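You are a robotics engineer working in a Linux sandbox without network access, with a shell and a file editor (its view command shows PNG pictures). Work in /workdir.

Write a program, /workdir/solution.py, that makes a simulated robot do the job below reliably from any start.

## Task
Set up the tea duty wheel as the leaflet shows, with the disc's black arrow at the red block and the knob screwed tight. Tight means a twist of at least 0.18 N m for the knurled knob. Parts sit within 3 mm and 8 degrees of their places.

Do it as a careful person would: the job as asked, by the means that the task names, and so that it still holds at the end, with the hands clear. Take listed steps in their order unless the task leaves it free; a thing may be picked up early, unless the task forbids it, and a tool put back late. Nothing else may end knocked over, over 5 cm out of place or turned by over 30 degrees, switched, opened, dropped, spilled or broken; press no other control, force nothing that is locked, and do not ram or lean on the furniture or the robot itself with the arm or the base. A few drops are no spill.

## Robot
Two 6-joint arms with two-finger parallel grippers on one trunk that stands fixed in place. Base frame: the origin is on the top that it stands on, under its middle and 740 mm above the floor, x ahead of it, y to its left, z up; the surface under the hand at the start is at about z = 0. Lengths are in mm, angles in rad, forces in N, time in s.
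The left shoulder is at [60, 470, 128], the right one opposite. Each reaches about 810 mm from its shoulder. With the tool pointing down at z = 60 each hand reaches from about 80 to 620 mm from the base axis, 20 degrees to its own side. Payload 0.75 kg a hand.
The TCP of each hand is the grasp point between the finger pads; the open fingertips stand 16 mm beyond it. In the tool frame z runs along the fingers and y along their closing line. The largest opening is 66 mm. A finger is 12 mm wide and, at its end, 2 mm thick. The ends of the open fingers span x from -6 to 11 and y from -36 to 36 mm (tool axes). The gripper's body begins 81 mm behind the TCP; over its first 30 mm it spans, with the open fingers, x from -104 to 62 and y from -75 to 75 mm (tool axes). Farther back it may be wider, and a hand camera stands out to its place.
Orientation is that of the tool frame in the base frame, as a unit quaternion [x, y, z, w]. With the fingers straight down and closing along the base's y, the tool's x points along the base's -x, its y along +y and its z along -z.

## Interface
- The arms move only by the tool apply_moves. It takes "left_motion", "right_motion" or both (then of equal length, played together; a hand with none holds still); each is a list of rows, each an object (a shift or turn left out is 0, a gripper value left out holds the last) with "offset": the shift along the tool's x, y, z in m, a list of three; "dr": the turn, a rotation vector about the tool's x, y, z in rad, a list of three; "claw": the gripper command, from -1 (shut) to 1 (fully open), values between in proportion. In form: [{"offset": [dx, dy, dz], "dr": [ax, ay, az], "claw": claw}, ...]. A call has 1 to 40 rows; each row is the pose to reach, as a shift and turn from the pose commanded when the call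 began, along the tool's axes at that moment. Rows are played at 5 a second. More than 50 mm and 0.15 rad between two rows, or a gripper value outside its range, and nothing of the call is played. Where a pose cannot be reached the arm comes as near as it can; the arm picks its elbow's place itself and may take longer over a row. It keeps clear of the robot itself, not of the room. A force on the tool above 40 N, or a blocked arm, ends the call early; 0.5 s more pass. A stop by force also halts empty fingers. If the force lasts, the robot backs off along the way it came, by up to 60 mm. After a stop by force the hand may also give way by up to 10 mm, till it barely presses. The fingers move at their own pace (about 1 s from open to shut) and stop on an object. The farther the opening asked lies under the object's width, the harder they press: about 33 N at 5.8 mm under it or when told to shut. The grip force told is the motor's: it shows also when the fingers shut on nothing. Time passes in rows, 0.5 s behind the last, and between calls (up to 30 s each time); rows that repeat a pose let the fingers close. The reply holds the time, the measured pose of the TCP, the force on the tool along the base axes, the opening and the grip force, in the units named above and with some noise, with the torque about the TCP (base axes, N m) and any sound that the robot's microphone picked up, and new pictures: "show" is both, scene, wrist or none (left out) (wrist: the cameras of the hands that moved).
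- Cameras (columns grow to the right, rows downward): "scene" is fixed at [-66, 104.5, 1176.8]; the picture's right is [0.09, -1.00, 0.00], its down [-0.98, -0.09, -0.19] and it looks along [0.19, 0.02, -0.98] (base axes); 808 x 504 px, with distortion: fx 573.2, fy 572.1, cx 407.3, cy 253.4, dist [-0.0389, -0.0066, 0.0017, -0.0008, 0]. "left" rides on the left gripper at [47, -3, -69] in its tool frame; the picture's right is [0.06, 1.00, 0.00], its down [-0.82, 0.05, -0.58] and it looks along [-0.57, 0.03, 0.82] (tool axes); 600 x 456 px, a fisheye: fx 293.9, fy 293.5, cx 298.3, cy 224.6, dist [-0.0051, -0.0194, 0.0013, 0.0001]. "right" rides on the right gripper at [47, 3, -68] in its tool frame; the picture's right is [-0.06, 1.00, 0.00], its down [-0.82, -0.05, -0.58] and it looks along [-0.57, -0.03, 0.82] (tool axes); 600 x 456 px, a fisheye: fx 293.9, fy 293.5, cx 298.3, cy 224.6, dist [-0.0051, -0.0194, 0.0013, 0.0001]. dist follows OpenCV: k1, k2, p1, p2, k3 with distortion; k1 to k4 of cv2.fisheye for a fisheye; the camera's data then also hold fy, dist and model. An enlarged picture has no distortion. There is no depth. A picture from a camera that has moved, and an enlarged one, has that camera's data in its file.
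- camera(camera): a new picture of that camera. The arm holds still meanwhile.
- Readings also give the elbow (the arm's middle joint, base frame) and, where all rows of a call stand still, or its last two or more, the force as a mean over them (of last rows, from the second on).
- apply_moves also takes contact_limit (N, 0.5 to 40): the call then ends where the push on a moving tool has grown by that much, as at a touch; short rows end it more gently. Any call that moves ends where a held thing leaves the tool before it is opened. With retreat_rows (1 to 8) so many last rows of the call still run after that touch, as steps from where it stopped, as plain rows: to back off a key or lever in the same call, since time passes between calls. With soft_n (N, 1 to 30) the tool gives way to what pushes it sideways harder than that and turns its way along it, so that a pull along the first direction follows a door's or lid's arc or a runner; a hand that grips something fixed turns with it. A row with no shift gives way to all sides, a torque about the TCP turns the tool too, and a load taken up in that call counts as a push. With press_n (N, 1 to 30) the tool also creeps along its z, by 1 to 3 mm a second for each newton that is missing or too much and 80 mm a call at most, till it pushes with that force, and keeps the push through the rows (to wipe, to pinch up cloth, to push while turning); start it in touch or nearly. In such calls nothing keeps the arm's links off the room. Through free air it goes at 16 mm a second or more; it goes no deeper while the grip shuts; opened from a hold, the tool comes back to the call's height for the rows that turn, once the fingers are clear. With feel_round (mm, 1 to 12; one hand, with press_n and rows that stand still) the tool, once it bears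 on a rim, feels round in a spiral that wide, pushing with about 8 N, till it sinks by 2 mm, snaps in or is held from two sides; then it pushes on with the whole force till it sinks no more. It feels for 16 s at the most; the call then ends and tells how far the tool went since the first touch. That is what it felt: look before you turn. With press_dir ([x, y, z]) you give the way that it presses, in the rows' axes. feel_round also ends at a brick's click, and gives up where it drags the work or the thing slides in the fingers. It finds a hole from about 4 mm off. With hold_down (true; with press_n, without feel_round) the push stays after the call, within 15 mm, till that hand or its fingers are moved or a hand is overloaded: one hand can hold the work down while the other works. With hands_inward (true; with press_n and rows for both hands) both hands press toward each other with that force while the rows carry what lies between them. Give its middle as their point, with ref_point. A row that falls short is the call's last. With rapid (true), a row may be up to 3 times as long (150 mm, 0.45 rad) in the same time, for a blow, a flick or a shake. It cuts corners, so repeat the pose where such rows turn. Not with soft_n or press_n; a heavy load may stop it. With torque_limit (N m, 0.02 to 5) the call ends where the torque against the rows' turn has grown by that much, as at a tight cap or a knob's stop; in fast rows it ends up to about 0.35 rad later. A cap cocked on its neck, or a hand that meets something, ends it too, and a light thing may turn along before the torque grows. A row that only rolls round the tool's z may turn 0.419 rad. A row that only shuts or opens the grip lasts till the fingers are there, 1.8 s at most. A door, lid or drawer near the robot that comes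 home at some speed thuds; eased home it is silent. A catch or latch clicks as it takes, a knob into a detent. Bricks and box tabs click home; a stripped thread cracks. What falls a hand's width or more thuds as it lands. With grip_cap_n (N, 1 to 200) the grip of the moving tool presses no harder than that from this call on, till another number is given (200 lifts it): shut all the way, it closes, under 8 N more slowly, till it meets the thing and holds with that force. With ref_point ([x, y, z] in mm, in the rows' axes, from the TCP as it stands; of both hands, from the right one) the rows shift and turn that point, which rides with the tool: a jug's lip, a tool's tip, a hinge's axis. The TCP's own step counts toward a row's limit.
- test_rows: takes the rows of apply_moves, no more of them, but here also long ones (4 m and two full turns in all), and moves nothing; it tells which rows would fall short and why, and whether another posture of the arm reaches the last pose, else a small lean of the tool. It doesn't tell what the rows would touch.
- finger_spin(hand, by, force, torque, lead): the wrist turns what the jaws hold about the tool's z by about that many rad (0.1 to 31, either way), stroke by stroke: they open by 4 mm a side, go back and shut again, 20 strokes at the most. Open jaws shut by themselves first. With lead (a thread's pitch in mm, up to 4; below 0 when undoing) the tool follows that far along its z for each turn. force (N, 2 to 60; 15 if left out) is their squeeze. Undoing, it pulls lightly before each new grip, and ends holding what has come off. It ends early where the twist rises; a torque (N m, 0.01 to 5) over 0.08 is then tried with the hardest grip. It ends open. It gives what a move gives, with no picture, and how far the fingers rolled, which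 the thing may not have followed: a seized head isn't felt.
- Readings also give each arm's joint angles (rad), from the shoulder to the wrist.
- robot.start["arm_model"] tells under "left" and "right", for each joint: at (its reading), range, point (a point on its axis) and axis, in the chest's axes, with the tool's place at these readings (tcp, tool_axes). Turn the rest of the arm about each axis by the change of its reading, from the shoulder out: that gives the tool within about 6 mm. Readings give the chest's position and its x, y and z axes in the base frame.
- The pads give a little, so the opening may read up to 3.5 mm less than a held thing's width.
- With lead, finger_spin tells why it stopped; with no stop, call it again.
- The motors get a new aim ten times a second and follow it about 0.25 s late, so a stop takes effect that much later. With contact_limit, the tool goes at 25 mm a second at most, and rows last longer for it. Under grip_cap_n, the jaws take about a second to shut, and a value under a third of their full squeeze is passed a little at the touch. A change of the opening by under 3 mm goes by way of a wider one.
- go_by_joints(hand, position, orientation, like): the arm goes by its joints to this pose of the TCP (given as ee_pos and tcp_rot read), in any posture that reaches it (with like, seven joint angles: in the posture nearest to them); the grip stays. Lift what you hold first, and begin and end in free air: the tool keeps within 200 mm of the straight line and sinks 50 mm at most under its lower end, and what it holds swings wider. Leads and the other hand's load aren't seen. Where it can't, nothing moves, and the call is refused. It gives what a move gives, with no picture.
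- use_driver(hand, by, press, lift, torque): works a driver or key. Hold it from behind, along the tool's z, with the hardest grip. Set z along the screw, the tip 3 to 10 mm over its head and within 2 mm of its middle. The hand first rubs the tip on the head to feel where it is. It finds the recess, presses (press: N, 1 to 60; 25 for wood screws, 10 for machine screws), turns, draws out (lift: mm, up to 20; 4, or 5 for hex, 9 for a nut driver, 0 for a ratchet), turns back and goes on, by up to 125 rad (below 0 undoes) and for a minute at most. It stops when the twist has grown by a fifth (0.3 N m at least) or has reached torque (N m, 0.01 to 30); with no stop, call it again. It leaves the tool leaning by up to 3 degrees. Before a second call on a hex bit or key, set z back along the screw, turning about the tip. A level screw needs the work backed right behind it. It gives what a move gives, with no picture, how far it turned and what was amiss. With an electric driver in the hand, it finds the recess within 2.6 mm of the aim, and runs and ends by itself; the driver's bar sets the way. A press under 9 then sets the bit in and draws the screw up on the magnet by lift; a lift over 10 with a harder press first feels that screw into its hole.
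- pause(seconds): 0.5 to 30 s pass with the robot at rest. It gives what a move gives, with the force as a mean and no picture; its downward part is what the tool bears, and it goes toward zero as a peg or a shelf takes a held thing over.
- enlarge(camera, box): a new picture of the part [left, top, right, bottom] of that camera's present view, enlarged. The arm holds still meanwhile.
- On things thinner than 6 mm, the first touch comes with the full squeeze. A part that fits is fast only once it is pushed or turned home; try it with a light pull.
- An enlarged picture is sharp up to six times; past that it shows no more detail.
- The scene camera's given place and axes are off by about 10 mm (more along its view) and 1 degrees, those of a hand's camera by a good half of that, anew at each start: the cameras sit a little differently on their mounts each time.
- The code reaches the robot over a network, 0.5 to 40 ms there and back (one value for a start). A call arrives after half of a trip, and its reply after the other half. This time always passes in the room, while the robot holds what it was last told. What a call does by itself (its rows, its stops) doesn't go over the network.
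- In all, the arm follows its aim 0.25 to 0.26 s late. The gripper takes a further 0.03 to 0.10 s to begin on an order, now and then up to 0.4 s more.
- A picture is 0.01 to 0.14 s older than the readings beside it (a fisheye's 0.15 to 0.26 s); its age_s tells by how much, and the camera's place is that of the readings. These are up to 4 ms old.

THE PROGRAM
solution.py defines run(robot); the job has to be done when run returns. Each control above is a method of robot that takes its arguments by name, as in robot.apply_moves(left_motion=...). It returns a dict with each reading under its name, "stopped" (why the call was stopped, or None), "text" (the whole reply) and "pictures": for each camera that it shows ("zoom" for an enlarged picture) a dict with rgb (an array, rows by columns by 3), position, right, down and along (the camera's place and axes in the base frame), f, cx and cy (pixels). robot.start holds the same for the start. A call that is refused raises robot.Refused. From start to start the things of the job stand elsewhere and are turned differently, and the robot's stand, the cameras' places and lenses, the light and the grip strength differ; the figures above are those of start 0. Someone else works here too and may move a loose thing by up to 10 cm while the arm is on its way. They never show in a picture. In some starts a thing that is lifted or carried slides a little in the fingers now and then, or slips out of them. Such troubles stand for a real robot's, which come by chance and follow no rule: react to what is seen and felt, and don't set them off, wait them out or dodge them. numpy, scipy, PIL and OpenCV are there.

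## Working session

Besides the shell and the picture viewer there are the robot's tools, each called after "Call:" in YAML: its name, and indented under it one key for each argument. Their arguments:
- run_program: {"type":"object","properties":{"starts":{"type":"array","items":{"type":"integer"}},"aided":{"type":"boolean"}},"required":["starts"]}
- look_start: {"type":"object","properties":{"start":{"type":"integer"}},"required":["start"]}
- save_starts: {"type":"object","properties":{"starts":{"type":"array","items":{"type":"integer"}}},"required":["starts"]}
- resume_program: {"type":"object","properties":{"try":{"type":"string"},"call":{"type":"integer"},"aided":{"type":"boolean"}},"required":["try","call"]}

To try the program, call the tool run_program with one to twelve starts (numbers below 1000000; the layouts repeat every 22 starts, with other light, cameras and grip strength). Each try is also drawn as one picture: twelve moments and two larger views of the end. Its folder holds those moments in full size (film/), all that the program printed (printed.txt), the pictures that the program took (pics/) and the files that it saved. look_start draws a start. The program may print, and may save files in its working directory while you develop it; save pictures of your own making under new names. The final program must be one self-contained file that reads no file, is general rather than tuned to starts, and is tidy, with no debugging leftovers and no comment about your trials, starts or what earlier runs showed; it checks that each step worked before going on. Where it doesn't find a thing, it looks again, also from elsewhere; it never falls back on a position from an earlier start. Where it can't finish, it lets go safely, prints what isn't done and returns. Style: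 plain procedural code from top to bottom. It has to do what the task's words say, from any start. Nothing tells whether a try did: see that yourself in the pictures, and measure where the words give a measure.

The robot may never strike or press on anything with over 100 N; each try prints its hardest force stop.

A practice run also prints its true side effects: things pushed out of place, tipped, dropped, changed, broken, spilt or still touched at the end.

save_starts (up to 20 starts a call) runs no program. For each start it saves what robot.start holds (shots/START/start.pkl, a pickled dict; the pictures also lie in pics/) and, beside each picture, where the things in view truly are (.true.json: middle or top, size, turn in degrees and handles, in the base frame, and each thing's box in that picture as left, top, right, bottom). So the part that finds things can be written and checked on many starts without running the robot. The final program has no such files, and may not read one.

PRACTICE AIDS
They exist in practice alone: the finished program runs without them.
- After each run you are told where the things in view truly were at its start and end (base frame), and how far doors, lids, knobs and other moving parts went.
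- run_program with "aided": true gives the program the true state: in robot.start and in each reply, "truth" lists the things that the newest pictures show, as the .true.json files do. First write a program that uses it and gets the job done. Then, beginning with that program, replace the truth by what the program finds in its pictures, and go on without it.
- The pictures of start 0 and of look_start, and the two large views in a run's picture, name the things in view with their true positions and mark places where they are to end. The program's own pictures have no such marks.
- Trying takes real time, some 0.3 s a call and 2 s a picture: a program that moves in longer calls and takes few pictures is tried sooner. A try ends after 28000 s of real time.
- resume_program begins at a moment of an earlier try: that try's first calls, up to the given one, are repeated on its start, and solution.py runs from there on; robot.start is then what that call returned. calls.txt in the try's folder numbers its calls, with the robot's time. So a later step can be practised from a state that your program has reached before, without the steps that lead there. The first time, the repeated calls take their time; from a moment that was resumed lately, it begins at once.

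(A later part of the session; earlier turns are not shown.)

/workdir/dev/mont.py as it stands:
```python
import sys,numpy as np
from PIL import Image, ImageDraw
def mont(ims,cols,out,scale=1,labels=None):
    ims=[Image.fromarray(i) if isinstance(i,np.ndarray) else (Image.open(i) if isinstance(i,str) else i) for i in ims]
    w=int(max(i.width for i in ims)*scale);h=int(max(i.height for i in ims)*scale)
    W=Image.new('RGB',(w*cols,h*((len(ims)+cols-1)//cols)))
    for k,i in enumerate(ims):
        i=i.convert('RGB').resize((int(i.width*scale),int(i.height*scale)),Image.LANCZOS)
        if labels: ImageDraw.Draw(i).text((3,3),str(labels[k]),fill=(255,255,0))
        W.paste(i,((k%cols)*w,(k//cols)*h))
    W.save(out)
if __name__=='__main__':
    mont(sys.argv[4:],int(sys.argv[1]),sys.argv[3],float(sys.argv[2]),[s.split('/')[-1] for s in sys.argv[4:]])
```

```bash
cd /workdir; cat src/d_find.py src/e_plan.py
```

```text
# ---------------------------------------------------------------- finding the parts

def hue_and_saturation(image):
    rgb = np.exp(image)
    colour = rgb @ np.exp(2j * np.pi / 3 * np.arange(3)).astype(np.complex64)
    return np.angle(colour), abs(colour) / rgb.max(-1)


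def has_colour(hue, saturation, name):
    """Where these values have the colour of the named part."""
    middle, tolerance, least = COLOURS[name]
    return (saturation > least) & (abs(wrap(hue - middle * DEG)) < tolerance * DEG)


def distinct(frames, name, count):
    """The first few of these poses that put the part's body in clearly different places."""
    chosen, bodies = [], []
    for frame in frames:
        body = transform(frame, body_points(name))
        if all(norm(body[:, None] - other, axis=2).min(1).max() > 4 for other in bodies) and len(chosen) < count:
            chosen.append(frame)
            bodies.append(body)
    return chosen


def lettering(views, name, frame):
    """The share of a block's top face that is not in its colour; None if no view shows that face."""
    grid = np.array([[x, y, BLOCK_HEIGHT / 2] for x, y in product(np.linspace(-14, 14, 20), np.linspace(-8, 8, 12))])
    facing = [unit(view.camera[:3, 3] - transform(frame, grid).mean(0)) @ frame[:3, 2] for view in views]
    view = views[np.argmax(facing)]
    pixels = project(view, transform(frame, grid))
    seen = sample(view.free, pixels) > 0
    if max(facing) < 0.08 or seen.mean() < 0.5:
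        return None
    values = sample(view.image, pixels)[seen]
    return np.mean(norm(values - np.median(values, 0), axis=1) > 0.6)


def label_side_out(views, name, frame):
    """A block's outline fits either way up; this is the way with the label on its top face."""
    flipped = frame @ turn(Y * np.pi)
    if frame[2, 2] < flipped[2, 2]:
        frame, flipped = flipped, frame
    top, bottom = lettering(views, name, frame), lettering(views, name, flipped)
    if top is not None:
        return frame if top > 0.1 else flipped
    return flipped if bottom is not None and bottom > 0.1 else frame


def middle_of_colour(views, name, near):
    """The point near a place round which the views show most of a part's colour."""
    points, cover = scatter(near, (20, 20, 20), 8000)[:, :3, 3], 1
    for view in views:
        patch = np.float32(has_colour(*hue_and_saturation(view.image), name))
        cover = cover * sample(cv2.GaussianBlur(patch, (0, 0), 10 * pixels_per_mm(view, near)), project(view, points))
    return points[np.argsort(-cover)[:40]].mean(0)


def first_guesses(views, name, near, up):
    """Poses of a part near a point with this side up or leaning; the likely ones are strewn more densely."""
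    anywhere = np.concatenate([scatter(near, (15, 15, 20), 8000, lean) for lean in (0, 0.5, 1.0)]) @ align(up, Z)
    if name in POCKET_ORDER:
        likely = anywhere.copy()
        likely[:, :3, 3] = middle_of_colour(views, name, near) + (anywhere[:, :3, 3] - near) * [0.3, 0.3, 0.4]
        return np.concatenate([anywhere, likely])
    standing = [shift(np.outer(level - foot_of(name, anywhere), Z)) @ anywhere for level in (0, BOARD_TOP)]
    return np.concatenate([anywhere] + standing)


def hole_depth(views, frames):
    """How much darker than its face the knob's hole looks, at each of these poses."""
    top = ROUND_PARTS["knob"][1] / 2
    steps = [sample(view.image, project(view, transform(frames, np.vstack([circle(7, top, 6), circle(2, top, 6)])))).mean(-1)
             for view in views]
    return np.mean([step[:, :6] - step[:, 6:] for step in steps], (0, 2))


def plausible(views, name, up, frames):
    """How well each pose suits a part that is above the table and shows this side to the views."""
    facing = np.min([(unit(view.camera[:3, 3] - frames[:, :3, 3]) * (frames[:, :3, :3] @ up)).sum(1) for view in views], 0)
    weight = np.clip(facing / 0.3, 0, 1) * (foot_of(name, frames) > -3) * (frames[:, 2, :3] @ up > 0.4)
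    return weight * (np.clip(hole_depth(views, frames), 0.2, 0.8) if name == "knob" else 1)


def fit_part(views, name, near):
    """The best fit of a part that lies near a point, on whichever face."""
    fits = []
    for up in -BLOCK_NORMALS[[1, 2, 4, 3]] if name in POCKET_ORDER else [Z]:
        if name in POCKET_ORDER:
            edges = block_edges(name, up * 1000)[::3]
        else:
            edges = np.vstack([face_edges(name, 20), np.pad(face_points(name, 10), [(0, 0), (0, 6)])])
        frames = hunt(views, edges, first_guesses(views, name, near, up), (2.2, 1.5, 1.0, 0.6),
                      lambda frames: plausible(views, name, up, frames))
        for frame in distinct(frames, name, 3):
            if name in POCKET_ORDER:
                frame = label_side_out(views, name, frame)
            fits.append(fit_pose(views, lambda eye: part_edges(name, eye), frame, (2, 1.4, 1, 0.7)))
        best = max(fits, key=lambda fit: fit.score)
        if best.share > 0.75:
            break
    return best


def looks_right(views, name, fit):
    """Whether a fit is good and has the part's colour."""
    if fit.share < 0.5 or name == "disc":
        return fit.share >= 0.5
    if name in POCKET_ORDER:
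        points = np.vstack([BLOCK_CORNERS * size for size in (0.6, 0.7, 0.8, 0.9)] + [circle(12, 0)])
    else:
        points = face_points(name, 24)
    pixels = [project(view, transform(fit.pose, points)) for view in views]
    values = np.vstack([sample(view.image, spots)[sample(view.free, spots) > 0] for view, spots in zip(views, pixels)])
    shares = {other: has_colour(*hue_and_saturation(values), other).sum() / max(len(values), 1) for other in COLOURS}
    if name in COLOURS:
        return shares[name] > max(0.15, max(shares.values()) / 2)
    return shares["washer"] < 0.5


def recognise(views, name, near):
    """The pose of the part near a point; None if what lies there is something else."""
    fit = fit_part(views, name, near)
    bearing = arrow_bearing(views, fit.pose) if name == "disc" else 0.0
    if bearing is None or not looks_right(views, name, fit) or foot_of(name, fit.pose) < -5:
        return None
    lookalike = {"spacer": "knob", "knob": "spacer"}.get(name)
    if lookalike and fit.share < 0.8 and fit_part(views, lookalike, near).share > fit.share:
        return None
    return fit.pose @ turn(Z * bearing)


def field_turn(views, frame):
    """How far the disc is turned in this frame, short of a sixth of a turn, by the lines between its fields."""
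    points = np.stack([circle(radius, DISC_FACE, 720) for radius in range(26, 56)])
    lines = np.zeros(720)
    for view in views:
        pixels = project(view, transform(frame, points))
        ridges = gaussian_filter1d(sample(view.image, pixels).mean(2), 2.5, axis=1, order=2, mode="wrap")
        lines += np.sqrt(np.quantile(ridges * (sample(view.free, pixels) > 0), 0.25, axis=0).clip(0))
    return (np.argmax(lines.reshape(6, 120).sum(0)) / 2 - 30) * DEG


def arrow_bearing(views, frame):
    """The angle of the disc's arrow in this frame of the disc; None if no field shows it."""
    bearings = field_turn(views, frame) + np.arange(6) * 60 * DEG
    beside = np.array([[x, y, DISC_FACE] for x in (49, 51) for y in (-17, -14, -11, 11, 14, 17)])
    fields, darkness = frame @ turn(np.outer(bearings, Z)), np.zeros(6)
    for view in views:
        inner, outer = (project(view, transform(fields, points)) for points in (ARROW_POINTS, beside))
        contrast = np.median(sample(view.image, outer), (1, 2)) - np.quantile(sample(view.image, inner).mean(2), 0.65, axis=1)
        darkness = np.maximum(darkness, contrast * (sample(view.free, inner) > 0).all(1))
    return wrap(bearings[np.argmax(darkness)]) if darkness.max() > 0.3 else None


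# Tool position (y toward the arm's side), yaw (toward that side) and pitch in degrees.
SURVEY_VIEWS = [(350, 250, 250, 0, 10), (240, 250, 260, 0, 10), (130, 230, 260, 0, 10), (70, 210, 260, -20, 25),
                (230, 340, 260, -90, 10), (200, 130, 240, -90, 0)]
MAP_POINTS = np.stack(np.meshgrid(np.arange(-200, 560, 2.0), np.arange(-520, 520, 2.0), 13.0, indexing="ij"), -1)[:, :, 0]


def robot_bodies(world):
    """Convex outlines of the robot's post and of the arms' feet."""
    columns = [(np.zeros(3), 48, 40), (np.zeros(3), 30, 230)]
    for arm in world.arms:
        foot = arm.joint_points[0] * [1, 1, 0]
        columns += [(foot, 100, 15), (foot, 65, 200), (foot - X * 110, 60, 100)]
    return [np.vstack([circle(radius, 0), circle(radius, top)]) + middle for middle, radius, top in columns]


def from_above(view):
    """The view laid out on the map of the table, and how steeply it looks down on each cell."""
    pixels = project(view, MAP_POINTS)
    steepness = unit(view.camera[:3, 3] - MAP_POINTS)[..., 2] - 0.6
    return sample(view.image, pixels), np.float32(np.maximum(steepness, 0) * (sample(view.free, pixels) > 0))


def peaks_of(evidence, least, count):
    """The places on the map where the evidence is strongest, well apart."""
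    evidence, places = evidence.copy(), []
    while len(places) < count and evidence.max() > least:
        places.append(MAP_POINTS[np.unravel_index(np.argmax(evidence), evidence.shape)] + Z * 7)
        evidence[distance_to(places[-1]) < 40] = 0
    return places


def board_outline(teal):
    """The corners of the board, counter-clockwise."""
    teal = cv2.morphologyEx(teal, cv2.MORPH_OPEN, np.ones((9, 9)))
    borders = [border for border in cv2.findContours(teal, cv2.RETR_EXTERNAL, cv2.CHAIN_APPROX_NONE)[0]
               if cv2.contourArea(border) > 4000]
    if not borders:
        raise Setback("the work board is not to be seen")
    cells = np.vstack(borders)[:, 0]
    corners = cv2.boxPoints(cv2.minAreaRect(np.float32(MAP_POINTS[cells[:, 1], cells[:, 0], :2])))
    return cv2.convexHull(corners)[:, 0]


def distance_to(point):
    return norm(MAP_POINTS[..., :2] - point[:2], axis=2)


def blurred(image, millimetres):
    return cv2.GaussianBlur(np.float32(image), (0, 0), millimetres / 2)


def steps_outward(layer, inner, outer):
    """Per cell and direction, how the colour changes from an inner circle round the cell to an outer one."""
    def at(offset):
        return cv2.warpAffine(layer, np.c_[np.eye(2), offset[1::-1] / 2], layer.shape[1::-1], borderMode=cv2.BORDER_REPLICATE)
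    return np.array([at(outer * direction) - at(inner * direction) for direction in circle(1, 0, 10)])


def signs_of_parts(layer, on_base):
    """Per part, how much each cell of a view from above looks like it: by colour, as a grey ring, or as a dark hole."""
    layer = blurred(layer, 1.2)
    hue, saturation = hue_and_saturation(layer)
    wood = on_base & (abs(hue - 0.3) < 0.5) & (saturation < WOOD_SATURATION)
    signs = {}
    for name in COLOURS:
        patch, size = has_colour(hue, saturation, name) & ~wood, 7 if name == "washer" else 15
        signs[name] = np.maximum(blurred(patch, size) - 1.6 * blurred(patch, 3.5 * size), 0)
    hole = steps_outward(layer.mean(2), 0, 8).min(0).clip(0, 1)
    outward = steps_outward(layer, 10.5, 22)
    ring = np.sort(np.maximum(outward.mean(3), 0) + norm(chroma(outward), axis=3), 0)[1].clip(0, 0.5) * 2
    signs["knob"] = hole * np.clip(1 - 4 * sum(signs.values()), 0.1, 1)
    signs["spacer"] = ring * np.clip(2 - 8 * blurred(saturation, 7), 0, 1) * (1 - blurred(hole, 2))
    for name in ("knob", "spacer"):
        signs[name] = blurred(cv2.dilate(signs[name], np.ones((5, 5))), 3)
    return signs


def map_table(world, views):
    """Note the board's outline, its free room, and where the loose parts seem to be. All views vote, as some glare."""
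    layers, weights = map(np.array, zip(*map(from_above, views)))
    mosaic, seen = np.take_along_axis(layers, weights.argmax(0)[None, ..., None], 0)[0], weights.any(0)
    teal = np.uint8((norm(chroma(blurred(mosaic, 2)) - BOARD_CHROMA, axis=2) < 0.14) & seen)
    world.board = board_outline(teal)
    world.free_board = 2 * cv2.distanceTransform(cv2.medianBlur(teal, 5), cv2.DIST_L2, 5)
    usable = seen & (MAP_POINTS[..., 0] < world.board[:, 0].max() - 5)
    usable &= np.minimum(*(distance_to(arm.joint_points[0]) for arm in world.arms)) < 620
    for name in world.placed:
        usable &= distance_to((world.base @ seat(name))[:3, 3]) > (34 if name in POCKET_ORDER else 0)
    on_base = distance_to(world.base[:3, 3]) < BASE_RADIUS + 15
    signs = [signs_of_parts(layer, on_base) for layer in layers]
    weights = np.array([cv2.erode(weight, np.ones((5, 5))) for weight in weights]) ** 2
    weights *= usable / np.maximum(weights.sum(0), 0.01)
    rim = edges_round(DISC_RADIUS, DISC_FACE, 40, ANY_CHANGE)
    disc = hunt(views, rim, scatter(np.array([180, 0, 22]), [300, 440, 20], 60000), (5, 3, 2))[0][:3, 3]
    places, claimed = {"disc": [disc]}, on_base | (distance_to(disc) < DISC_RADIUS + 5)
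    for name in POCKET_ORDER + ["washer", "knob", "spacer"]:
        evidence = sum(weight * sign[name] for weight, sign in zip(weights, signs))
        places[name] = peaks_of(evidence * np.where(claimed & (name in RINGS), 0.25, 1), 0.03, 4)
        for place in places[name][:1]:
            claimed |= distance_to(place) < (30 if name in POCKET_ORDER else 16)
    world.places = {name: [] if name in world.placed else spots for name, spots in places.items()}


def survey(world):
    """Look over the whole table with both hands."""
    views = []
    for arm in sorted(world.arms, key=lambda arm: arm is not world.active):
        bring_into_play(arm)
        set_opening(arm, WIDEST_OPENING)
        for x, y, z, yaw, pitch in SURVEY_VIEWS:
            path = route(arm, hand_down([x, y * arm.sign, z], yaw * arm.sign * DEG, pitch * DEG))
            if path:
                follow(arm, path)
                views.append(without(take_view(arm), robot_bodies(world)))
    map_table(world, views)


def look_poses(arm, point):
    """Poses that point the fingers at a place from some way off, the handiest first."""
    outward = unit((point - arm.joint_points[0]) * [1, 1, 0])
    sideways, options = np.cross(Z, outward), []
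    for lean, yaw in product((0, 15, -15, 30, -30, 42), np.arange(-180, 180, 30)):
        tool = shift(point) @ turn(sideways * lean * DEG) @ hand_down(Z * 78, yaw * DEG)
        if in_range(arm, tool, 0.55) and clearance(arm.world, transform(tool, hand_points(WIDEST_OPENING)), 15) > 12:
            options.append((abs(lean) / 10 + abs(joints_for(arm, tool)[5] - arm.joints[5]), len(options), tool))
    return [tool for _, _, tool in sorted(options)]


def look_at(arm, name, point):
    """Yields two enlarged views of a place, from different sides."""
    views = []
    for _ in range(2):
        travel(arm, [tool for tool in look_poses(arm, point)
                     if all(norm((tool @ arm.mount - view.camera)[:3, 3]) > 70 for view in views)])
        views.append(take_closeup(arm, point, 85 if name == "disc" else 52))
        yield views[-1]


def locate(world, name):
    """Go and look at a part with the nearer arm; returns that arm and the part's pose."""
    for fresh in (False, True):
        if fresh:
            survey(world)
        while world.places[name]:
            place = world.places[name][0]
            arm = world.taker.get(name) or min(world.arms, key=lambda arm: norm(place - arm.joint_points[0]))
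            bring_into_play(arm)
            set_opening(arm, WIDEST_OPENING)
            world.places[name] = world.places[name][1:]
            world.taker.pop(name, None)
            frame = recognise(list(look_at(arm, name, place)), name, place)
            if frame is not None:
                world.places[name] = [frame[:3, 3]]
                return arm, frame
            if not fresh:
                break
    raise Setback("it is not to be found")


# ---------------------------------------------------------------- planning a grasp

def depth_on_board(world, points):
    """How far inside the board's outline these points lie."""
    sides = unit(np.roll(world.board, -1, 0) - world.board)
    return ((points[..., None, :2] - world.board) * sides[:, ::-1] * [-1, 1]).sum(-1).min(-1)


def clearance(world, points, margin, loose=()):
    """The least height of the points over table, board, wheel and the named loose parts, all widened by the margin."""
    middle = world.base[:3, 3]
    columns = [(middle, BASE_RADIUS, BASE_TOP), (middle, HOLE_RADIUS, BASE_TOP + POST_HEIGHT)]
    spots = {name: world.places[name][0] for name in loose if world.places[name]}
    spots.update({name: (middle + Z * (BASE_TOP - middle[2])) + world.base[:3, :3] @ seat(name)[:3, 3] for name in world.placed})
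    for name, spot in spots.items():
        radius, height = ROUND_PARTS.get(name, (20, BLOCK_HEIGHT))
        columns += [(spot, radius, spot[2] + height / 2)] + [(spot, DISC_RADIUS, spot[2] + DISC_FACE)] * (name == "disc")
    surface = BOARD_TOP * (depth_on_board(world, points) > -margin)
    for spot, radius, top in columns:
        surface = np.maximum(surface, top * (norm(points[..., :2] - spot[:2], axis=-1) < radius + margin))
    at_leaflet = (points[..., 0] > world.board[:, 0].max() - margin) & (points[..., 1] > LEAFLET_SIDE)
    return (points[..., 2] - np.maximum(surface, LEAFLET_TOP * at_leaflet)).min(-1)


def holds_for(name):
    """The ways to hold a part: its pose in the tool frame, its width there, and whether it can go in like that."""
    holds = []
    if name in POCKET_ORDER:
        for flat, spin, pitch in product((True, False), (0, 180), range(-180, 180, 9)):
            grip = turn(X * 90 * DEG * (not flat)) @ hand_down([0, 0, 0], spin * DEG, pitch * DEG) @ shift(Z * 0.5 - FINGER_TIP)
            final = flat and abs(pitch) < 30
            holds.append(SimpleNamespace(pose=inv(grip), width=30 if flat else BLOCK_HEIGHT, final=final, cost=final * abs(pitch) / 12))
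        return holds
    radius, height = ROUND_PARTS[name]
    lowest = {"disc": DISC_FACE + 2.5, "knob": 3.5 - height / 2}.get(name, 2.3 - height / 2)
    for spin, pitch in product(range(0, 360, 15), range(-20, 21, 10) if name == "disc" else range(-50, 51, 10)):
        tip = FINGER_TIP * [name != "knob" or pitch != 0, 1, 1]
        grip = hand_down(Z * (lowest + 5 * abs(np.sin(pitch * DEG))), spin * DEG, pitch * DEG) @ shift(-tip)
        holds.append(SimpleNamespace(pose=inv(grip), width=2 * radius, final=abs(pitch) <= (0 if name == "knob" else 20),
                                     cost=abs(pitch) / 8))
    return holds


def grasps_for(arm, name, frame):
    """The grasps that keep the hand off everything fixed, the best first. A block rights itself in askew fingers."""
    world, grasps = arm.world, []
    misjudged = min((foot_of(name, frame) - level for level in (0, BOARD_TOP, BASE_TOP)), key=abs)
    others = [other for other in world.places if other != name]
    for hold, askew in product(holds_for(name), (0, 12, -12, 24, -24) if name in POCKET_ORDER else (0,)):
        tool = frame @ inv(hold.pose) @ shift(FINGER_TIP) @ turn(X * askew * DEG) @ shift(-FINGER_TIP)
        opening = min(hold.width + 13 + abs(askew) / 4, WIDEST_OPENING)
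        points = transform(tool, hand_points(opening)) - Z * np.clip(misjudged, -5, 5)
        if tool[2, 2] < -0.55 and clearance(world, points, -3) > 0.5:
            crowding = 3 * (clearance(world, points, 5) < 0.5) + sum(clearance(world, points, gap, others) < 0 for gap in (0, 5, 10))
            cost = hold.cost + abs(askew) / 6 + crowding + np.arccos(min(-tool[2, 2], 1)) * 2
            grasps.append(SimpleNamespace(tool=tool, hold=hold, opening=opening, cost=cost))
    grasps = [grasp for grasp in grasps if in_range(arm, grasp.tool)]
    for grasp in grasps:
        grasp.cost += abs(joints_for(arm, grasp.tool)[5]) / 8
    return sorted(grasps, key=lambda grasp: grasp.cost)


def backed_off(tool, distance=APPROACH):
    return tool @ shift(-Z * distance)


def seat_poses(arm, name, hold):
    """The tool poses that put a part held like this in its place; a ring may go on at any turn."""
    place = arm.world.base @ seat(name)
    tools = [place @ turn(Z * spin * DEG) @ inv(hold) for spin in (range(0, 360, 30) if name in RINGS else (0,))]
    return sorted(tools, key=lambda tool: abs(wrap(heading(tool) - np.pi + 60 * DEG * arm.sign)))


def reachable_seat(arm, name, hold, least_elbow=0.68):
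    """The first of those poses that this arm can come down to from above; else None."""
    for tool in seat_poses(arm, name, hold):
        above = shift(Z * (entry_depth(name) + 15)) @ tool
        if in_range(arm, above, least_elbow) and route(arm, above, tool):
            return tool
    return None


def entry_depth(name):
    """How far a part goes down from where it enters its pocket or meets the post."""
    if name in POCKET_ORDER:
        return POCKET_DEPTH
    return POST_HEIGHT - seat(name)[2, 3] + ROUND_PARTS[name][1] / 2


def free_spots(world, arms, name):
    """Clear places on the board that these arms reach well, the best first."""
    room = (DISC_RADIUS if name == "disc" else 30) + 12
    spots = MAP_POINTS[::5, ::5].reshape(-1, 3) * [1, 1, 0] + Z * BOARD_TOP
    cramped = np.maximum(room - world.free_board[::5, ::5].ravel(), 0)
    cost = sum(((norm(spots - arm.joint_points[0] * [1, 1, 0], axis=1) - 380) / 100) ** 2 for arm in arms)
    cost += cramped + np.maximum(250 - spots[:, 0], 0) / 30 + norm(spots - world.base[:3, 3], axis=1) / 200
    cost += 100 * (norm((spots - world.base[:3, 3])[:, :2], axis=1) < BASE_RADIUS + room)
    chosen = []
    for spot in spots[np.argsort(cost)[:300]]:
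        if len(chosen) < 3 and all(norm(spot - other) > 50 for other in chosen):
            chosen.append(spot)
    return chosen


def resting_pose(arm, name, hold, up, spots):
    """A tool pose that stands the held part on one of the spots with this side up, or nearly so; else None."""
    world, options = arm.world, []
    level = align(up, Z) @ inv(hold)
    lean = np.arccos(np.clip(-level[2, 2], -1, 1))
    ease = min(max(lean - 25 * DEG, 0), 20 * DEG) if name in POCKET_ORDER else 0
    level = turn(unit(np.cross(level[:3, 2], -Z)) * ease) @ level
    level = shift(-Z * foot_of(name, level @ hold)) @ level
    others = [other for other in world.places if other != name]
    for (rank, spot), spin in product(enumerate(spots), range(0, 360, 30)):
        tool = shift(spot) @ turn(Z * spin * DEG) @ level
        if (tool[2, 2] < -0.55 and clearance(world, transform(tool, hand_points(WIDEST_OPENING)), 5, others) > 0.5
                and in_range(arm, tool)):
            joints = joints_for(arm, tool)
            options.append((rank + abs(joints[5]) / 3 + abs(joints[3]) + abs(joints[2] - 1.3) / 2, len(options), tool))
    return next((tool for _, _, tool in sorted(options)[:8] if route(arm, shift(Z * 40) @ tool, tool)), None)


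def plan_move(arm, name, frame):
    """A grasp, the path to it, and where to set the part down for a new grasp (None if it goes straight in)."""
    world = arm.world
    grasps = grasps_for(arm, name, frame)
    for grasp in [grasp for grasp in grasps if grasp.hold.final][:40]:
        if reachable_seat(arm, name, grasp.hold.pose) is not None:
            path = route(arm, backed_off(grasp.tool), grasp.tool)
            if path:
                return grasp, path, None
    plain = [hold.pose for hold in holds_for(name) if hold.final and hold.cost == 0]
    hand_over = all(reachable_seat(arm, name, hold) is None for hold in plain)
    spots = free_spots(world, world.arms if hand_over else [arm], name)
    for up in -BLOCK_NORMALS[[1, 3, 5, 2, 4, 0]] if name in POCKET_ORDER else [Z]:
        for grasp in grasps:
            rest = resting_pose(arm, name, grasp.hold.pose, up, spots)
            path = rest is not None and route(arm, backed_off(grasp.tool), grasp.tool)
            if path:
                world.taker[name] = other_arm(arm) if hand_over else arm
                return grasp, path, SimpleNamespace(up=up, spots=spots)
    world.taker[name] = other_arm(arm)
    raise Setback(f"the {arm.side} hand cannot get at it")
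```

```bash
cd /workdir; cat src/f_handle.py src/g_main.py; cat dev/hook.py
```

```text
# ---------------------------------------------------------------- handling the parts

def closeup_of(arm, name, frame):
    return take_closeup(arm, frame[:3, 3], 85 if name == "disc" else 45)


def refit(view, name, frame, spread):
    """Fit a part to one view, from a pose that is nearly right."""
    return fit_pose([view], lambda eye: part_edges(name, eye), frame, (3, 2, 1.4, 1, 0.7), spread)


def pick_up(arm, name, frame, grasp, path):
    """Take a last look from just above the part, then grip and lift it."""
    follow(arm, path)
    set_opening(arm, grasp.opening)
    view = closeup_of(arm, name, frame)
    fit = refit(view, name, frame, (0.01, 0.01, 0.01, 3, 3, 3))
    eye = view.camera[:3, 3]
    ray = fit.pose[:3, 3] - eye
    correction = eye + ray * (frame[2, 3] - eye[2]) / ray[2] - frame[:3, 3]
    if not looks_right([view], name, fit) or norm(correction) > 6:
        raise Setback("it is no longer where it was")
    tool = shift(correction) @ grasp.tool
    glide(arm, backed_off(tool, 22))
    for _ in range(2):
        glide(arm, tool, touching=True)
        if abs(difference(tool, tool_pose(arm))[5]) < 1:
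            break
    if difference(tool, tool_pose(arm))[5] < -3:
        raise Setback("the fingers came down on something")
    reached = tool_pose(arm)
    set_opening(arm, 0)
    if not grasp.hold.width * 0.6 < arm.opening < grasp.hold.width + 2:
        raise Setback("the fingers did not get hold of it")
    off_aim = difference(tool, reached)[3:] * [1, 0, 1]
    arm.holding = SimpleNamespace(name=name, pose=shift(-off_aim) @ grasp.hold.pose, opening=arm.opening)
    glide(arm, backed_off(reached, 30) if reached[2, 2] > -0.9 else shift(Z * 30) @ reached)


def measure_hold(arm):
    """Find how the part sits in the fingers now."""
    held = arm.holding
    view = closeup_of(arm, held.name, tool_pose(arm) @ held.pose)
    if arm.opening < held.opening - 5:
        raise Setback("it has slipped out of the fingers")
    expected = view.tool @ held.pose
    spread = np.r_[0.02 + 0.2 * abs(held.pose[1, :3]), 3, 3, 3]
    fit = refit(view, held.name, expected, spread)
    if fit.share < 0.6:
        slides = np.array([[0, pitch * DEG, 0, x, 0, z] for pitch, x, z in
                           product(range(-24, 25, 4), range(-10, 11, 2), range(-4, 11, 2))])
        frames = view.tool @ shift(FINGER_TIP) @ nudge(slides) @ shift(-FINGER_TIP) @ held.pose
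        edges = part_edges(held.name, (inv(expected) @ view.camera)[:3, 3])[::2]
        frames = hunt([view], edges, frames, (1.2,))
        fit = max([fit] + [refit(view, held.name, frame, spread) for frame in frames[:8]],
                  key=lambda fit: fit.score - 2 * norm(difference(expected, fit.pose) * [30, 30, 30, 1, 1, 1]))
    if fit.share < 0.4:
        raise Setback("it cannot be made out in the fingers")
    held.pose = inv(view.tool) @ fit.pose @ turn(Z * (field_turn([view], fit.pose) if held.name == "disc" else 0))


def without_post(view, world, radius=4, foot=0, top=POST_HEIGHT):
    return without(view, [transform(world.base, np.vstack([circle(radius, foot), circle(radius, top)]))])


def fit_base(arm, placed):
    """The base's pose as seen from where the hand is, with these parts on it."""
    world = arm.world
    view = take_view(arm)
    if arm.holding:
        view = without(view, [transform(view.tool @ arm.holding.pose, body_points(arm.holding.name))])
    level = shift([*world.base[:2, 3], BASE_TOP]) @ turn(Z * heading(world.base))
    fit = fit_pose([without_post(view, world)], lambda eye: base_edges(eye, placed), level, (4, 2.5, 1.5, 1.2),
                   (0.002, 0.002, 0.1, 20, 20, 0.5))
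    if fit.share < 0.55:
        fit = hunt_base(view, level[:3, 3], [110, 110, 5], heading(level), placed)
    if fit.share < 0.55 or fit.count < 25:
        raise Setback("the wheel base cannot be made out")
    return fit.pose


def hover(arm, tool):
    """Go near the tool pose, to where the hand camera sees the wheel past the held part."""
    inward = unit((arm.joint_points[0] - tool[:3, 3]) * [1, 1, 0])
    steps = [inward * nearer - tool[:3, 0] * [1, 1, 0] * back for nearer in (0, 30, 60) for back in (42, 20)]
    goals = [lifted_clear(arm, shift(step + Z * 42) @ tool) for step in steps]
    travel(arm, [goal for goal in goals if in_range(arm, goal, 0.5)] + goals)


def height_over(arm, tool):
    return tool_pose(arm)[2, 3] - tool[2, 3]


def seated_pose(arm):
    tool = reachable_seat(arm, arm.holding.name, arm.holding.pose, 0.45)
    if tool is None:
        arm.world.taker[arm.holding.name] = other_arm(arm)
        raise Setback("it cannot be brought to its place as it is held")
    return tool


def bring_over_seat(arm):
    """Find the base and bring the held part over its pocket or the post; returns the pose it is to have."""
    world, name = arm.world, arm.holding.name
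    hover(arm, seated_pose(arm))
    measure_hold(arm)
    if name != "disc":
        world.base = fit_base(arm, world.placed)
    tool = seated_pose(arm)
    above = shift(Z * (entry_depth(name) + 14)) @ tool
    if norm((above - tool_pose(arm))[:2, 3]) > 90:
        travel(arm, [lifted_clear(arm, above)])
    else:
        glide(arm, shift(Z * max(0, height_over(arm, above))) @ above)
    glide(arm, above)
    return tool @ arm.holding.pose


def release(arm):
    """Open the fingers a little and draw them back."""
    set_opening(arm, min(arm.opening + 12, WIDEST_OPENING))
    arm.world.places[arm.holding.name] = [(tool_pose(arm) @ arm.holding.pose)[:3, 3]]
    arm.holding = None
    glide(arm, backed_off(tool_pose(arm), APPROACH))


def enter(arm, place, depth):
    """Lower the held part until it has entered; where it catches, lift it and try again, then a little aside."""
    for miss in [np.zeros(3)] * 2 + list(circle(1.5, 0, 5)) + list(circle(3, 0, 8)):
        measure_hold(arm)
        tool = shift(miss) @ place @ inv(arm.holding.pose)
        for height in (8, 3):
            glide(arm, shift(Z * (depth + height)) @ tool)
        for push in (6, 9):
            glide(arm, shift(Z * (depth - push)) @ tool, touching=True)
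            if height_over(arm, tool) < depth - 3.5:
                return tool
        glide(arm, shift(Z * (depth + 14)) @ tool)
    raise Setback("it does not go in")


def put_in_place(arm):
    """Lower the held part into its pocket or over the post, and let go of it there."""
    name = arm.holding.name
    tool = enter(arm, bring_over_seat(arm), entry_depth(name))
    if name == "knob":
        roll(arm, WRIST_SWING - wrist_angle(arm), 0.2, torque_limit=0.15)
    else:
        for push in (0.5, 3, 6):
            if height_over(arm, tool) > 1:
                glide(arm, shift(-Z * push) @ tool, touching=True)
        if height_over(arm, tool) > 3:
            raise Setback("it sticks on the way down")
    release(arm)


def set_down(arm, up, spots):
    """Stand the held part on the board."""
    tool = resting_pose(arm, arm.holding.name, arm.holding.pose, up, spots)
    if tool is None:
        raise Setback("there is no place to set it down")
    travel(arm, [shift(Z * 40) @ tool])
    glide(arm, shift(Z * 8) @ tool)
    glide(arm, shift(-Z * 2) @ tool, touching=True)
    release(arm)


def inspect(arm, name):
    """How far a part on the wheel is from its seat, as rotation vector and shift; None if it is not seen there."""
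    world, views, bases = arm.world, [], []
    for view in look_at(arm, name, (world.base @ seat(name))[:3, 3]):
        views.append(view)
        bases.append(fit_base(arm, list({*world.placed, name})))
    world.base = bases[0] @ nudge(difference(*bases) / 2)
    if name == "disc":
        views = [without_post(view, world, 13, seat("washer")[2, 3] - 4, POST_HEIGHT + 13) for view in views]
    elif name != "knob":
        views = [without_post(view, world) for view in views]
    views = [SimpleNamespace(**{**vars(view), "camera": inv(world.base) @ view.camera}) for view in views]
    fits = [fit_pose(views, lambda eye: part_edges(name, eye), shift(Z * height) @ seat(name), (3, 2, 1.4, 1, 0.7))
            for height in (0, 4, 8)]
    fit = max(fits, key=lambda fit: fit.score)
    error = difference(seat(name), fit.pose)
    bearing = arrow_bearing(views, fit.pose) if name == "disc" else 0.0
    if bearing is None or not looks_right(views, name, fit):
        return None
    error[2] = 0 if name in RINGS else wrap(error[2] + bearing)
    return error


def fetch(world, name):
    """Find a part and put it in its place, or set it down where it can be taken better."""
    arm, frame = locate(world, name)
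    if name == "knob" and near_seat(world, name) and tilt(frame) < 10 * DEG:
        return
    if name == "disc":
        travel(arm, look_poses(arm, world.base[:3, 3] + Z * 20))
        world.base = fit_base(arm, world.placed)
    grasp, path, rest = plan_move(arm, name, frame)
    pick_up(arm, name, frame, grasp, path)
    if rest:
        measure_hold(arm)
        set_down(arm, rest.up, rest.spots)
    else:
        put_in_place(arm)


def near_seat(world, name):
    """Whether the part was last seen or let go at its place on the wheel."""
    return any(norm((place - (world.base @ seat(name))[:3, 3])[:2]) < 7 for place in world.places[name][:1])


# ---------------------------------------------------------------- turning the parts on the post

def on_post(arm, name, height, wrist):
    """The tool pose that grips the knob or the disc's hub at this height over its seat, with the wrist at this angle."""
    lowest = DISC_FACE + 3 if name == "disc" else 1.5 - ROUND_PARTS[name][1] / 2
    level = BASE_TOP + seat(name)[2, 3] + lowest + height + FINGER_TIP[2]
    tool = hand_down([*arm.world.base[:2, 3], level], -90 * DEG * arm.sign)
    return tool @ turn(Z * (wrist - joints_for(arm, tool)[5] * arm.wrist_sense))


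def come_down(arm, name, tool):
    """Lower the open fingers round a part on the post."""
    set_opening(arm, 2 * ROUND_PARTS[name][0] + 14)
    travel(arm, [lifted_clear(arm, tool)])
    glide(arm, lifted_clear(arm, tool))
    glide(arm, backed_off(tool, 5))


def grip_on_post(arm, name, tool):
    glide(arm, tool, touching=True)
    set_opening(arm, 0)
    if abs(arm.opening - 2 * ROUND_PARTS[name][0]) > 4:
        raise Setback(f"the fingers did not get hold of the {name}")


def let_go(arm, tool):
    """Take the arm's weight off the post and open the fingers."""
    glide(arm, tool @ turn(Z * difference(tool, tool_pose(arm))[2]), touching=True)
    set_opening(arm, arm.opening + 12)


def turn_on_post(arm, name, height, angle):
    """Turn the disc or the knob clockwise by an angle."""
    tool = on_post(arm, name, height, -angle / 2)
    come_down(arm, name, tool)
    grip_on_post(arm, name, tool)
    roll(arm, angle, 0.1)
    let_go(arm, tool)
    rise(arm, APPROACH)


def screw_down(arm, height):
    """Turn the knob stroke by stroke until it twice resists the wanted twist; returns whether it does."""
    tight = False
    come_down(arm, "knob", on_post(arm, "knob", height, -WRIST_SWING))
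    for _ in range(14):
        tool = on_post(arm, "knob", height, -WRIST_SWING)
        roll(arm, -WRIST_SWING - wrist_angle(arm), 0.4)
        grip_on_post(arm, "knob", tool)
        if roll(arm, 2 * WRIST_SWING - 1.2, 0.12, torque_limit=0.1):
            tight = roll(arm, 1.1, 0.03, torque_limit=TIGHT_TWIST) and roll(arm, 0.4, 0.02, torque_limit=TIGHT_TWIST)
        let_go(arm, tool)
        height = max(0, height - THREAD_PITCH * (wrist_angle(arm) + WRIST_SWING) / (2 * np.pi))
        if tight:
            break
    rise(arm, APPROACH)
    return tight


def fasten(world, height):
    """Work toward a tight knob with the arrow at the red block; returns True once both are seen to hold."""
    arm = world.active
    error = inspect(arm, "disc")
    if error is None:
        raise Setback("the arrow cannot be made out")
    if world.tight:
        if height < 2.5 and abs(error[2]) < 5.5 * DEG:
            return True
        world.tight, world.drag = False, np.clip(world.drag + error[2], -0.5, 0.5)
        turn_on_post(arm, "knob", height, -3.5)
    elif abs(error[2] + world.drag) > 3 * DEG:
        turn_on_post(arm, "disc", 0, wrap(error[2] + world.drag))
    else:
        world.tight = screw_down(arm, max(height, 0))
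    return False


# ---------------------------------------------------------------- the job

def recover(arm):
    """After a setback, end up with an empty, open hand in free air."""
    world, held = arm.world, arm.holding
    if held and arm.opening > held.opening - 5:
        try:
            rise(arm, max(0, 110 - tool_pose(arm)[2, 3]))
            set_down(arm, Z, free_spots(world, world.arms if held.name in world.taker else [arm], held.name))
        except Setback as trouble:
            print(f"{held.name}: {trouble}")
    if arm.holding:
        world.places[held.name], arm.holding = [], None
    if arm.shut:
        set_opening(arm, arm.opening + 12)
    try:
        glide(arm, backed_off(tool_pose(arm), np.clip(125 - tool_pose(arm)[2, 3], 5, 70)))
    except Setback as trouble:
        print(trouble)


def advance(world, name):
    """Do the next thing that a part needs; returns True once it is seen to sit as it should."""
    error = inspect(world.active, name) if near_seat(world, name) else None
    highest = 12 if name == "knob" else 2.2
    if (error is None or norm(error[3:5]) > 2.5 or not -3 < error[5] < highest
            or norm(error[:2] if name == "disc" else error[:3]) > 6 * DEG):
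        fetch(world, name)
    elif name == "knob":
        return fasten(world, error[5])
    elif name == "disc" and abs(error[2]) > 3 * DEG:
        turn_on_post(world.active, name, 0, error[2])
    else:
        return True
    return False


def prepare(world, _):
    park(world.arms[1])
    calibrate(world)
    survey(world)
    return True


def persist(world, step, name, tries):
    """Repeat a step until it reports that it is done."""
    for _ in range(tries):
        try:
            if step(world, name):
                return True
        except (Setback, world.active.robot.Refused) as trouble:
            print(f"{name}: {trouble}")
            recover(world.active)
    return False


def run(robot):
    world = SimpleNamespace(base=shift([210, 0, BASE_TOP]), placed=[], places={}, taker={}, tight=False, drag=0.0)
    world.arms = [make_arm(robot, side, world) for side in ("right", "left")]
    world.active = world.arms[0]
    if persist(world, prepare, "first look", 3):
        for name in BLOCK_STEPS + POST_STEPS:
            if not persist(world, advance, name, 14):
                break
            world.placed.append(name)
            world.places[name] = []
    try:
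        park(world.active)
    except Setback as trouble:
        print(trouble)
    missing = [name for name in BLOCK_STEPS + POST_STEPS if name not in world.placed]
    print("Not done: " + ", ".join(missing) if missing else "The wheel is set up.")


# ================================================================ DEV HOOK (not in final program)
import pickle as _pk, time as _t, traceback as _tb, copy as _cp, os as _os
_LOG=[];_N=[0];_W=[None];_F=[None]
def dbg(*a):
    s=f'[{_N[0]}] '+' '.join(np.array2string(x,precision=2,suppress_small=True,max_line_width=200) if isinstance(x,np.ndarray) else (f'{x:.2f}' if isinstance(x,(float,np.floating)) else str(x)) for x in a)
    if _F[0]: _F[0].write(s+'\n');_F[0].flush()
def _slim(r):
    r=dict(r)
    if 'pictures' in r: r['pictures']={k:{a:b for a,b in p.items() if a!='rgb'} for k,p in r['pictures'].items()}
    return r
class _Rec:
    def __init__(s,r): s._r=r;s.start=r.start;s.Refused=r.Refused
    def __getattr__(s,n):
        def f(**k):
            r=getattr(s._r,n)(**k);_N[0]+=1;_LOG.append((n,k,_slim(r)))
            if r.get('stopped'):dbg('STOPPED',n,r['stopped'])
            return r
        return f
def _d6(d):return np.r_[d[:3]/DEG,d[3:]]
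def _wrapf(name,after):
    g=globals();f=g[name]
    def w(*a,**k):
        t=_t.process_time();r=f(*a,**k)
        try:after(r,_t.process_time()-t,*a,**k)
        except Exception as e:dbg('hookerr',name,repr(e))
        return r
    g[name]=w
def _state(world):
    w={k:v for k,v in vars(world).items() if k not in('arms','active','taker')}
    return _cp.deepcopy(dict(n=_N[0],w=w,active=world.active.side,arms=[{k:v for k,v in vars(a).items() if k not in('robot','world')} for a in world.arms]))
def _restore(robot,st):
    world=SimpleNamespace(**{**dict(tight=False,drag=0.0),**st['w']},taker={})
    world.arms=[SimpleNamespace(**{**dict(cast=np.zeros(3,np.float32),wrist_sense=-a['sign'],shut=False),**a},robot=robot,world=world) for a in st['arms']]
    world.active=[a for a in world.arms if a.side==st['active']][0];return world
_ST={}
def _ck(tag,world):_ST[tag]=_state(world);dbg('CHECKPOINT',tag)
_wrapf('hunt_base',lambda r,t,*a,**k:dbg('hunt_base',r.share,r.count,r.pose[:3,3],heading(r.pose)/DEG,t))
_wrapf('solve_calibration',lambda r,t,arms,s:dbg('cal',r,arms[0].world.base[:3,3],t))
_wrapf('calibrate',lambda r,t,w:_ck('cal',w))
_wrapf('survey',lambda r,t,w:(dbg('survey',t,{k:[tuple(int(x) for x in p[:2]) for p in v] for k,v in w.places.items()}),'survey' in _ST or _ck('survey',w)))
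_wrapf('fit_part',lambda r,t,v,name,near,*a:dbg('fit_part',name,r.share,r.count,r.pose[:3,3],'near',near,'tilt',tilt(r.pose)/DEG,t))
_wrapf('refit',lambda r,t,v,name,fr,*a:dbg('  refit',name,r.share,r.count,_d6(difference(fr,r.pose))))
_wrapf('plan_move',lambda r,t,arm,name,fr:dbg('plan',arm.side,name,'cost',r[0].cost,'w',r[0].hold.width,'holdtilt',180-tilt(r[0].hold.pose)/DEG,'tooltilt',180-tilt(r[0].tool)/DEG,'rest',r[2] and r[2].spots[0],t))
_wrapf('glide',lambda r,t,arm,goal,touching=False,**k:touching and dbg('  touch',_d6(difference(goal,tool_pose(arm)))))
_wrapf('pick_up',lambda r,t,arm,*a:dbg('picked',arm.opening))
_wrapf('fit_base',lambda r,t,arm,*a:dbg('  base',r[:3,3],heading(r)/DEG,tilt(r)/DEG,_FP[0]))
_FP=[0]
_wrapf('fit_pose',lambda r,t,*a:_FP.__setitem__(0,f'share {r.share:.2f} {r.count}'))
_wrapf('release',lambda r,t,arm:dbg('released'))
_wrapf('persist',lambda r,t,w,step,name,n:(dbg('INSTALLED',name,r,t),_ck(name,w)))
_wrapf('inspect',lambda r,t,arm,name:dbg('inspect',name,None if r is None else _d6(r),_FP[0]))
_wrapf('roll',lambda r,t,arm,a,s,**k:dbg('  roll',a,r,'q',arm.joints[5],tool_pose(arm)[:3,3],arm.opening,[_LOG[-1][2].get(arm.side+k) for k in('_gripper_force','_wrist_torque','_ft_force')],[l for l in _LOG[-1][2]['text'].split(chr(10)) if 'sound' in l or 'heard' in l]))
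_wrapf('fetch',lambda r,t,w,name:_ck(name+'_put',w))
_wrapf('screw_down',lambda r,t,arm,h:dbg('SCREWED',r))
_print=print
def print(*a):dbg('PRINT',*a);_print(*a)
_run=run
def run(robot,body=None):
    _F[0]=open('dbg.txt','w');t=_t.time();start=_slim(robot.start)
    try:(body or globals().get('BODY') or _run)(_Rec(robot))
    except Exception:
        dbg(_tb.format_exc());_print(_tb.format_exc()[-900:])
    _pk.dump(dict(start=start,log=_LOG,st=_ST),open('log.pkl','wb'))
    _print('calls',_N[0],'wall',round(_t.time()-t),'cpu',round(_t.process_time()))
def resumed(robot,run_name,tag):
    import glob
    st=_pk.load(open(glob.glob(f'/workdir/runs/{run_name}*')[0]+'/log.pkl','rb'))['st'][tag]
    world=_restore(robot,st);_ST['start']=st=dict(st,n=0);return world
```

```bash
cd /workdir; cat dev/ed.py; cat dev/rp.py; ls runs; grep -h "out of reach" -r runs/01[6-9]*/dbg.txt | head
```

```text
def sub(f,a,b,cnt=1):
    f='/workdir/'+f;s=open(f).read();assert a in s,(f,a);open(f,'w').write(s.replace(a,b,cnt))
def between(f,start,end,new):
    f='/workdir/'+f;s=open(f).read();i=s.index(start);j=s.index(end,i) if end else len(s);open(f,'w').write(s[:i]+new+s[j:])
A,B,C,D,E,F,G=['src/'+x+'.py' for x in 'a_head b_motion c_view d_find e_plan f_handle g_main'.split()]
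"""Replay of a recorded run with a mock robot."""
import sys,os,time,pickle,glob,json,numpy as np,cv2
from PIL import Image
sys.path.insert(0,'/workdir/dev')
from mont import mont
SRC=os.environ.get('SRC')
exec(open(SRC).read() if SRC else ''.join(open(f).read() for f in sorted(glob.glob('/workdir/src/*.py')))+open('/workdir/dev/hook.py').read())
_F[0]=sys.stdout
class Run:
    Refused=RuntimeError
    def __init__(s,name):
        s.dir=glob.glob(f'/workdir/runs/{name}*')[0];D=pickle.load(open(s.dir+'/log.pkl','rb'));s.log=[None]+D['log'];s.st=D['st'];s.start=D['start'];s.n=0
        F=sorted([f for f in glob.glob(s.dir+'/pics/*.png') if not os.path.basename(f).startswith('000_')],key=lambda f:int(os.path.basename(f).split('_')[0]))
        P=[n for n in range(1,len(s.log)) if s.log[n][2].get('pictures')];s.file=dict(zip(P[::-1],F[::-1]));s.pics=P
        for k,p in s.start.get('pictures',{}).items():p['rgb']=np.zeros((456,600,3),np.uint8)
    def reply(s,n):
        r=dict(s.log[n][2])
        if r.get('pictures'):
            r['pictures']={k:dict(p,rgb=np.array(Image.open(s.file[n]).convert('RGB'))) for k,p in r['pictures'].items()}
        return r
    def world(s,tag):
        s.n=_N[0]=s.st[tag]['n'];return _restore(s,_cp.deepcopy(s.st[tag]))
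    def side(s,n):
        k=s.log[n][1];return k.get('camera') or k.get('hand') or ('left' if 'left_motion' in k else 'right')
    def view(s,w,n):
        arm=[a for a in w.arms if a.side==s.side(n)][0]
        m=n
        while arm.side+'_gripper_width' not in s.log[m][2]:m-=1
        take_readings(arm,s.log[m][2]);return make_view(arm,list(s.reply(n)['pictures'].values())[0])
    def __getattr__(s,name):
        def f(**k):
            s.n+=1;_N[0]=s.n
            assert s.log[s.n][0]==name,(s.n,name,s.log[s.n][0])
            return s.reply(s.n)
        return f
def rgb(view,mask=True):
    im=np.clip(np.exp(view.image)-8,0,255)
    if mask:im=np.where(view.free[...,None]>0,im,im*.6+[0,0,90])
    return np.ascontiguousarray(im.astype(np.uint8))
def show(fit,k=0,s=1):
    f=fit.found[k];im=cv2.resize(rgb(f.view),None,fx=s,fy=s,interpolation=cv2.INTER_CUBIC);o=sum(len(g.weight) for g in fit.found[:k])
    for p,m,v in zip(project(f.view,transform(fit.pose,f.points)),fit.matched[o:],f.visible):
        if v:cv2.circle(im,tuple(int(x) for x in (p+.5)*s),2,(0,255,0) if m else (255,0,255),-1)
    return im
np.set_printoptions(precision=2,suppress=True,linewidth=200)
002_start2
003_start9
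004_start9
005_start9
006_start2
007_start0
008_start11
008_start14
008_start19
008_start31
008_start4
008_start6
008_start8
009_start2
010_start2
011_start2
012_start2
012_start5
013_start2
014_start2
015_start2
016_start2
017_start2
018_start44
018_start45
018_start47
018_start48
018_start50
018_start51
018_start53
018_start55
019_start67
019_start69
019_start72
019_start75
020_start72
[389] PRINT orange: the left arm stopped: out of reach
[906] PRINT disc: the right arm stopped: out of reach
[423] PRINT knob: the right arm stopped: out of reach
[406] PRINT knob: the right arm stopped: out of reach
```

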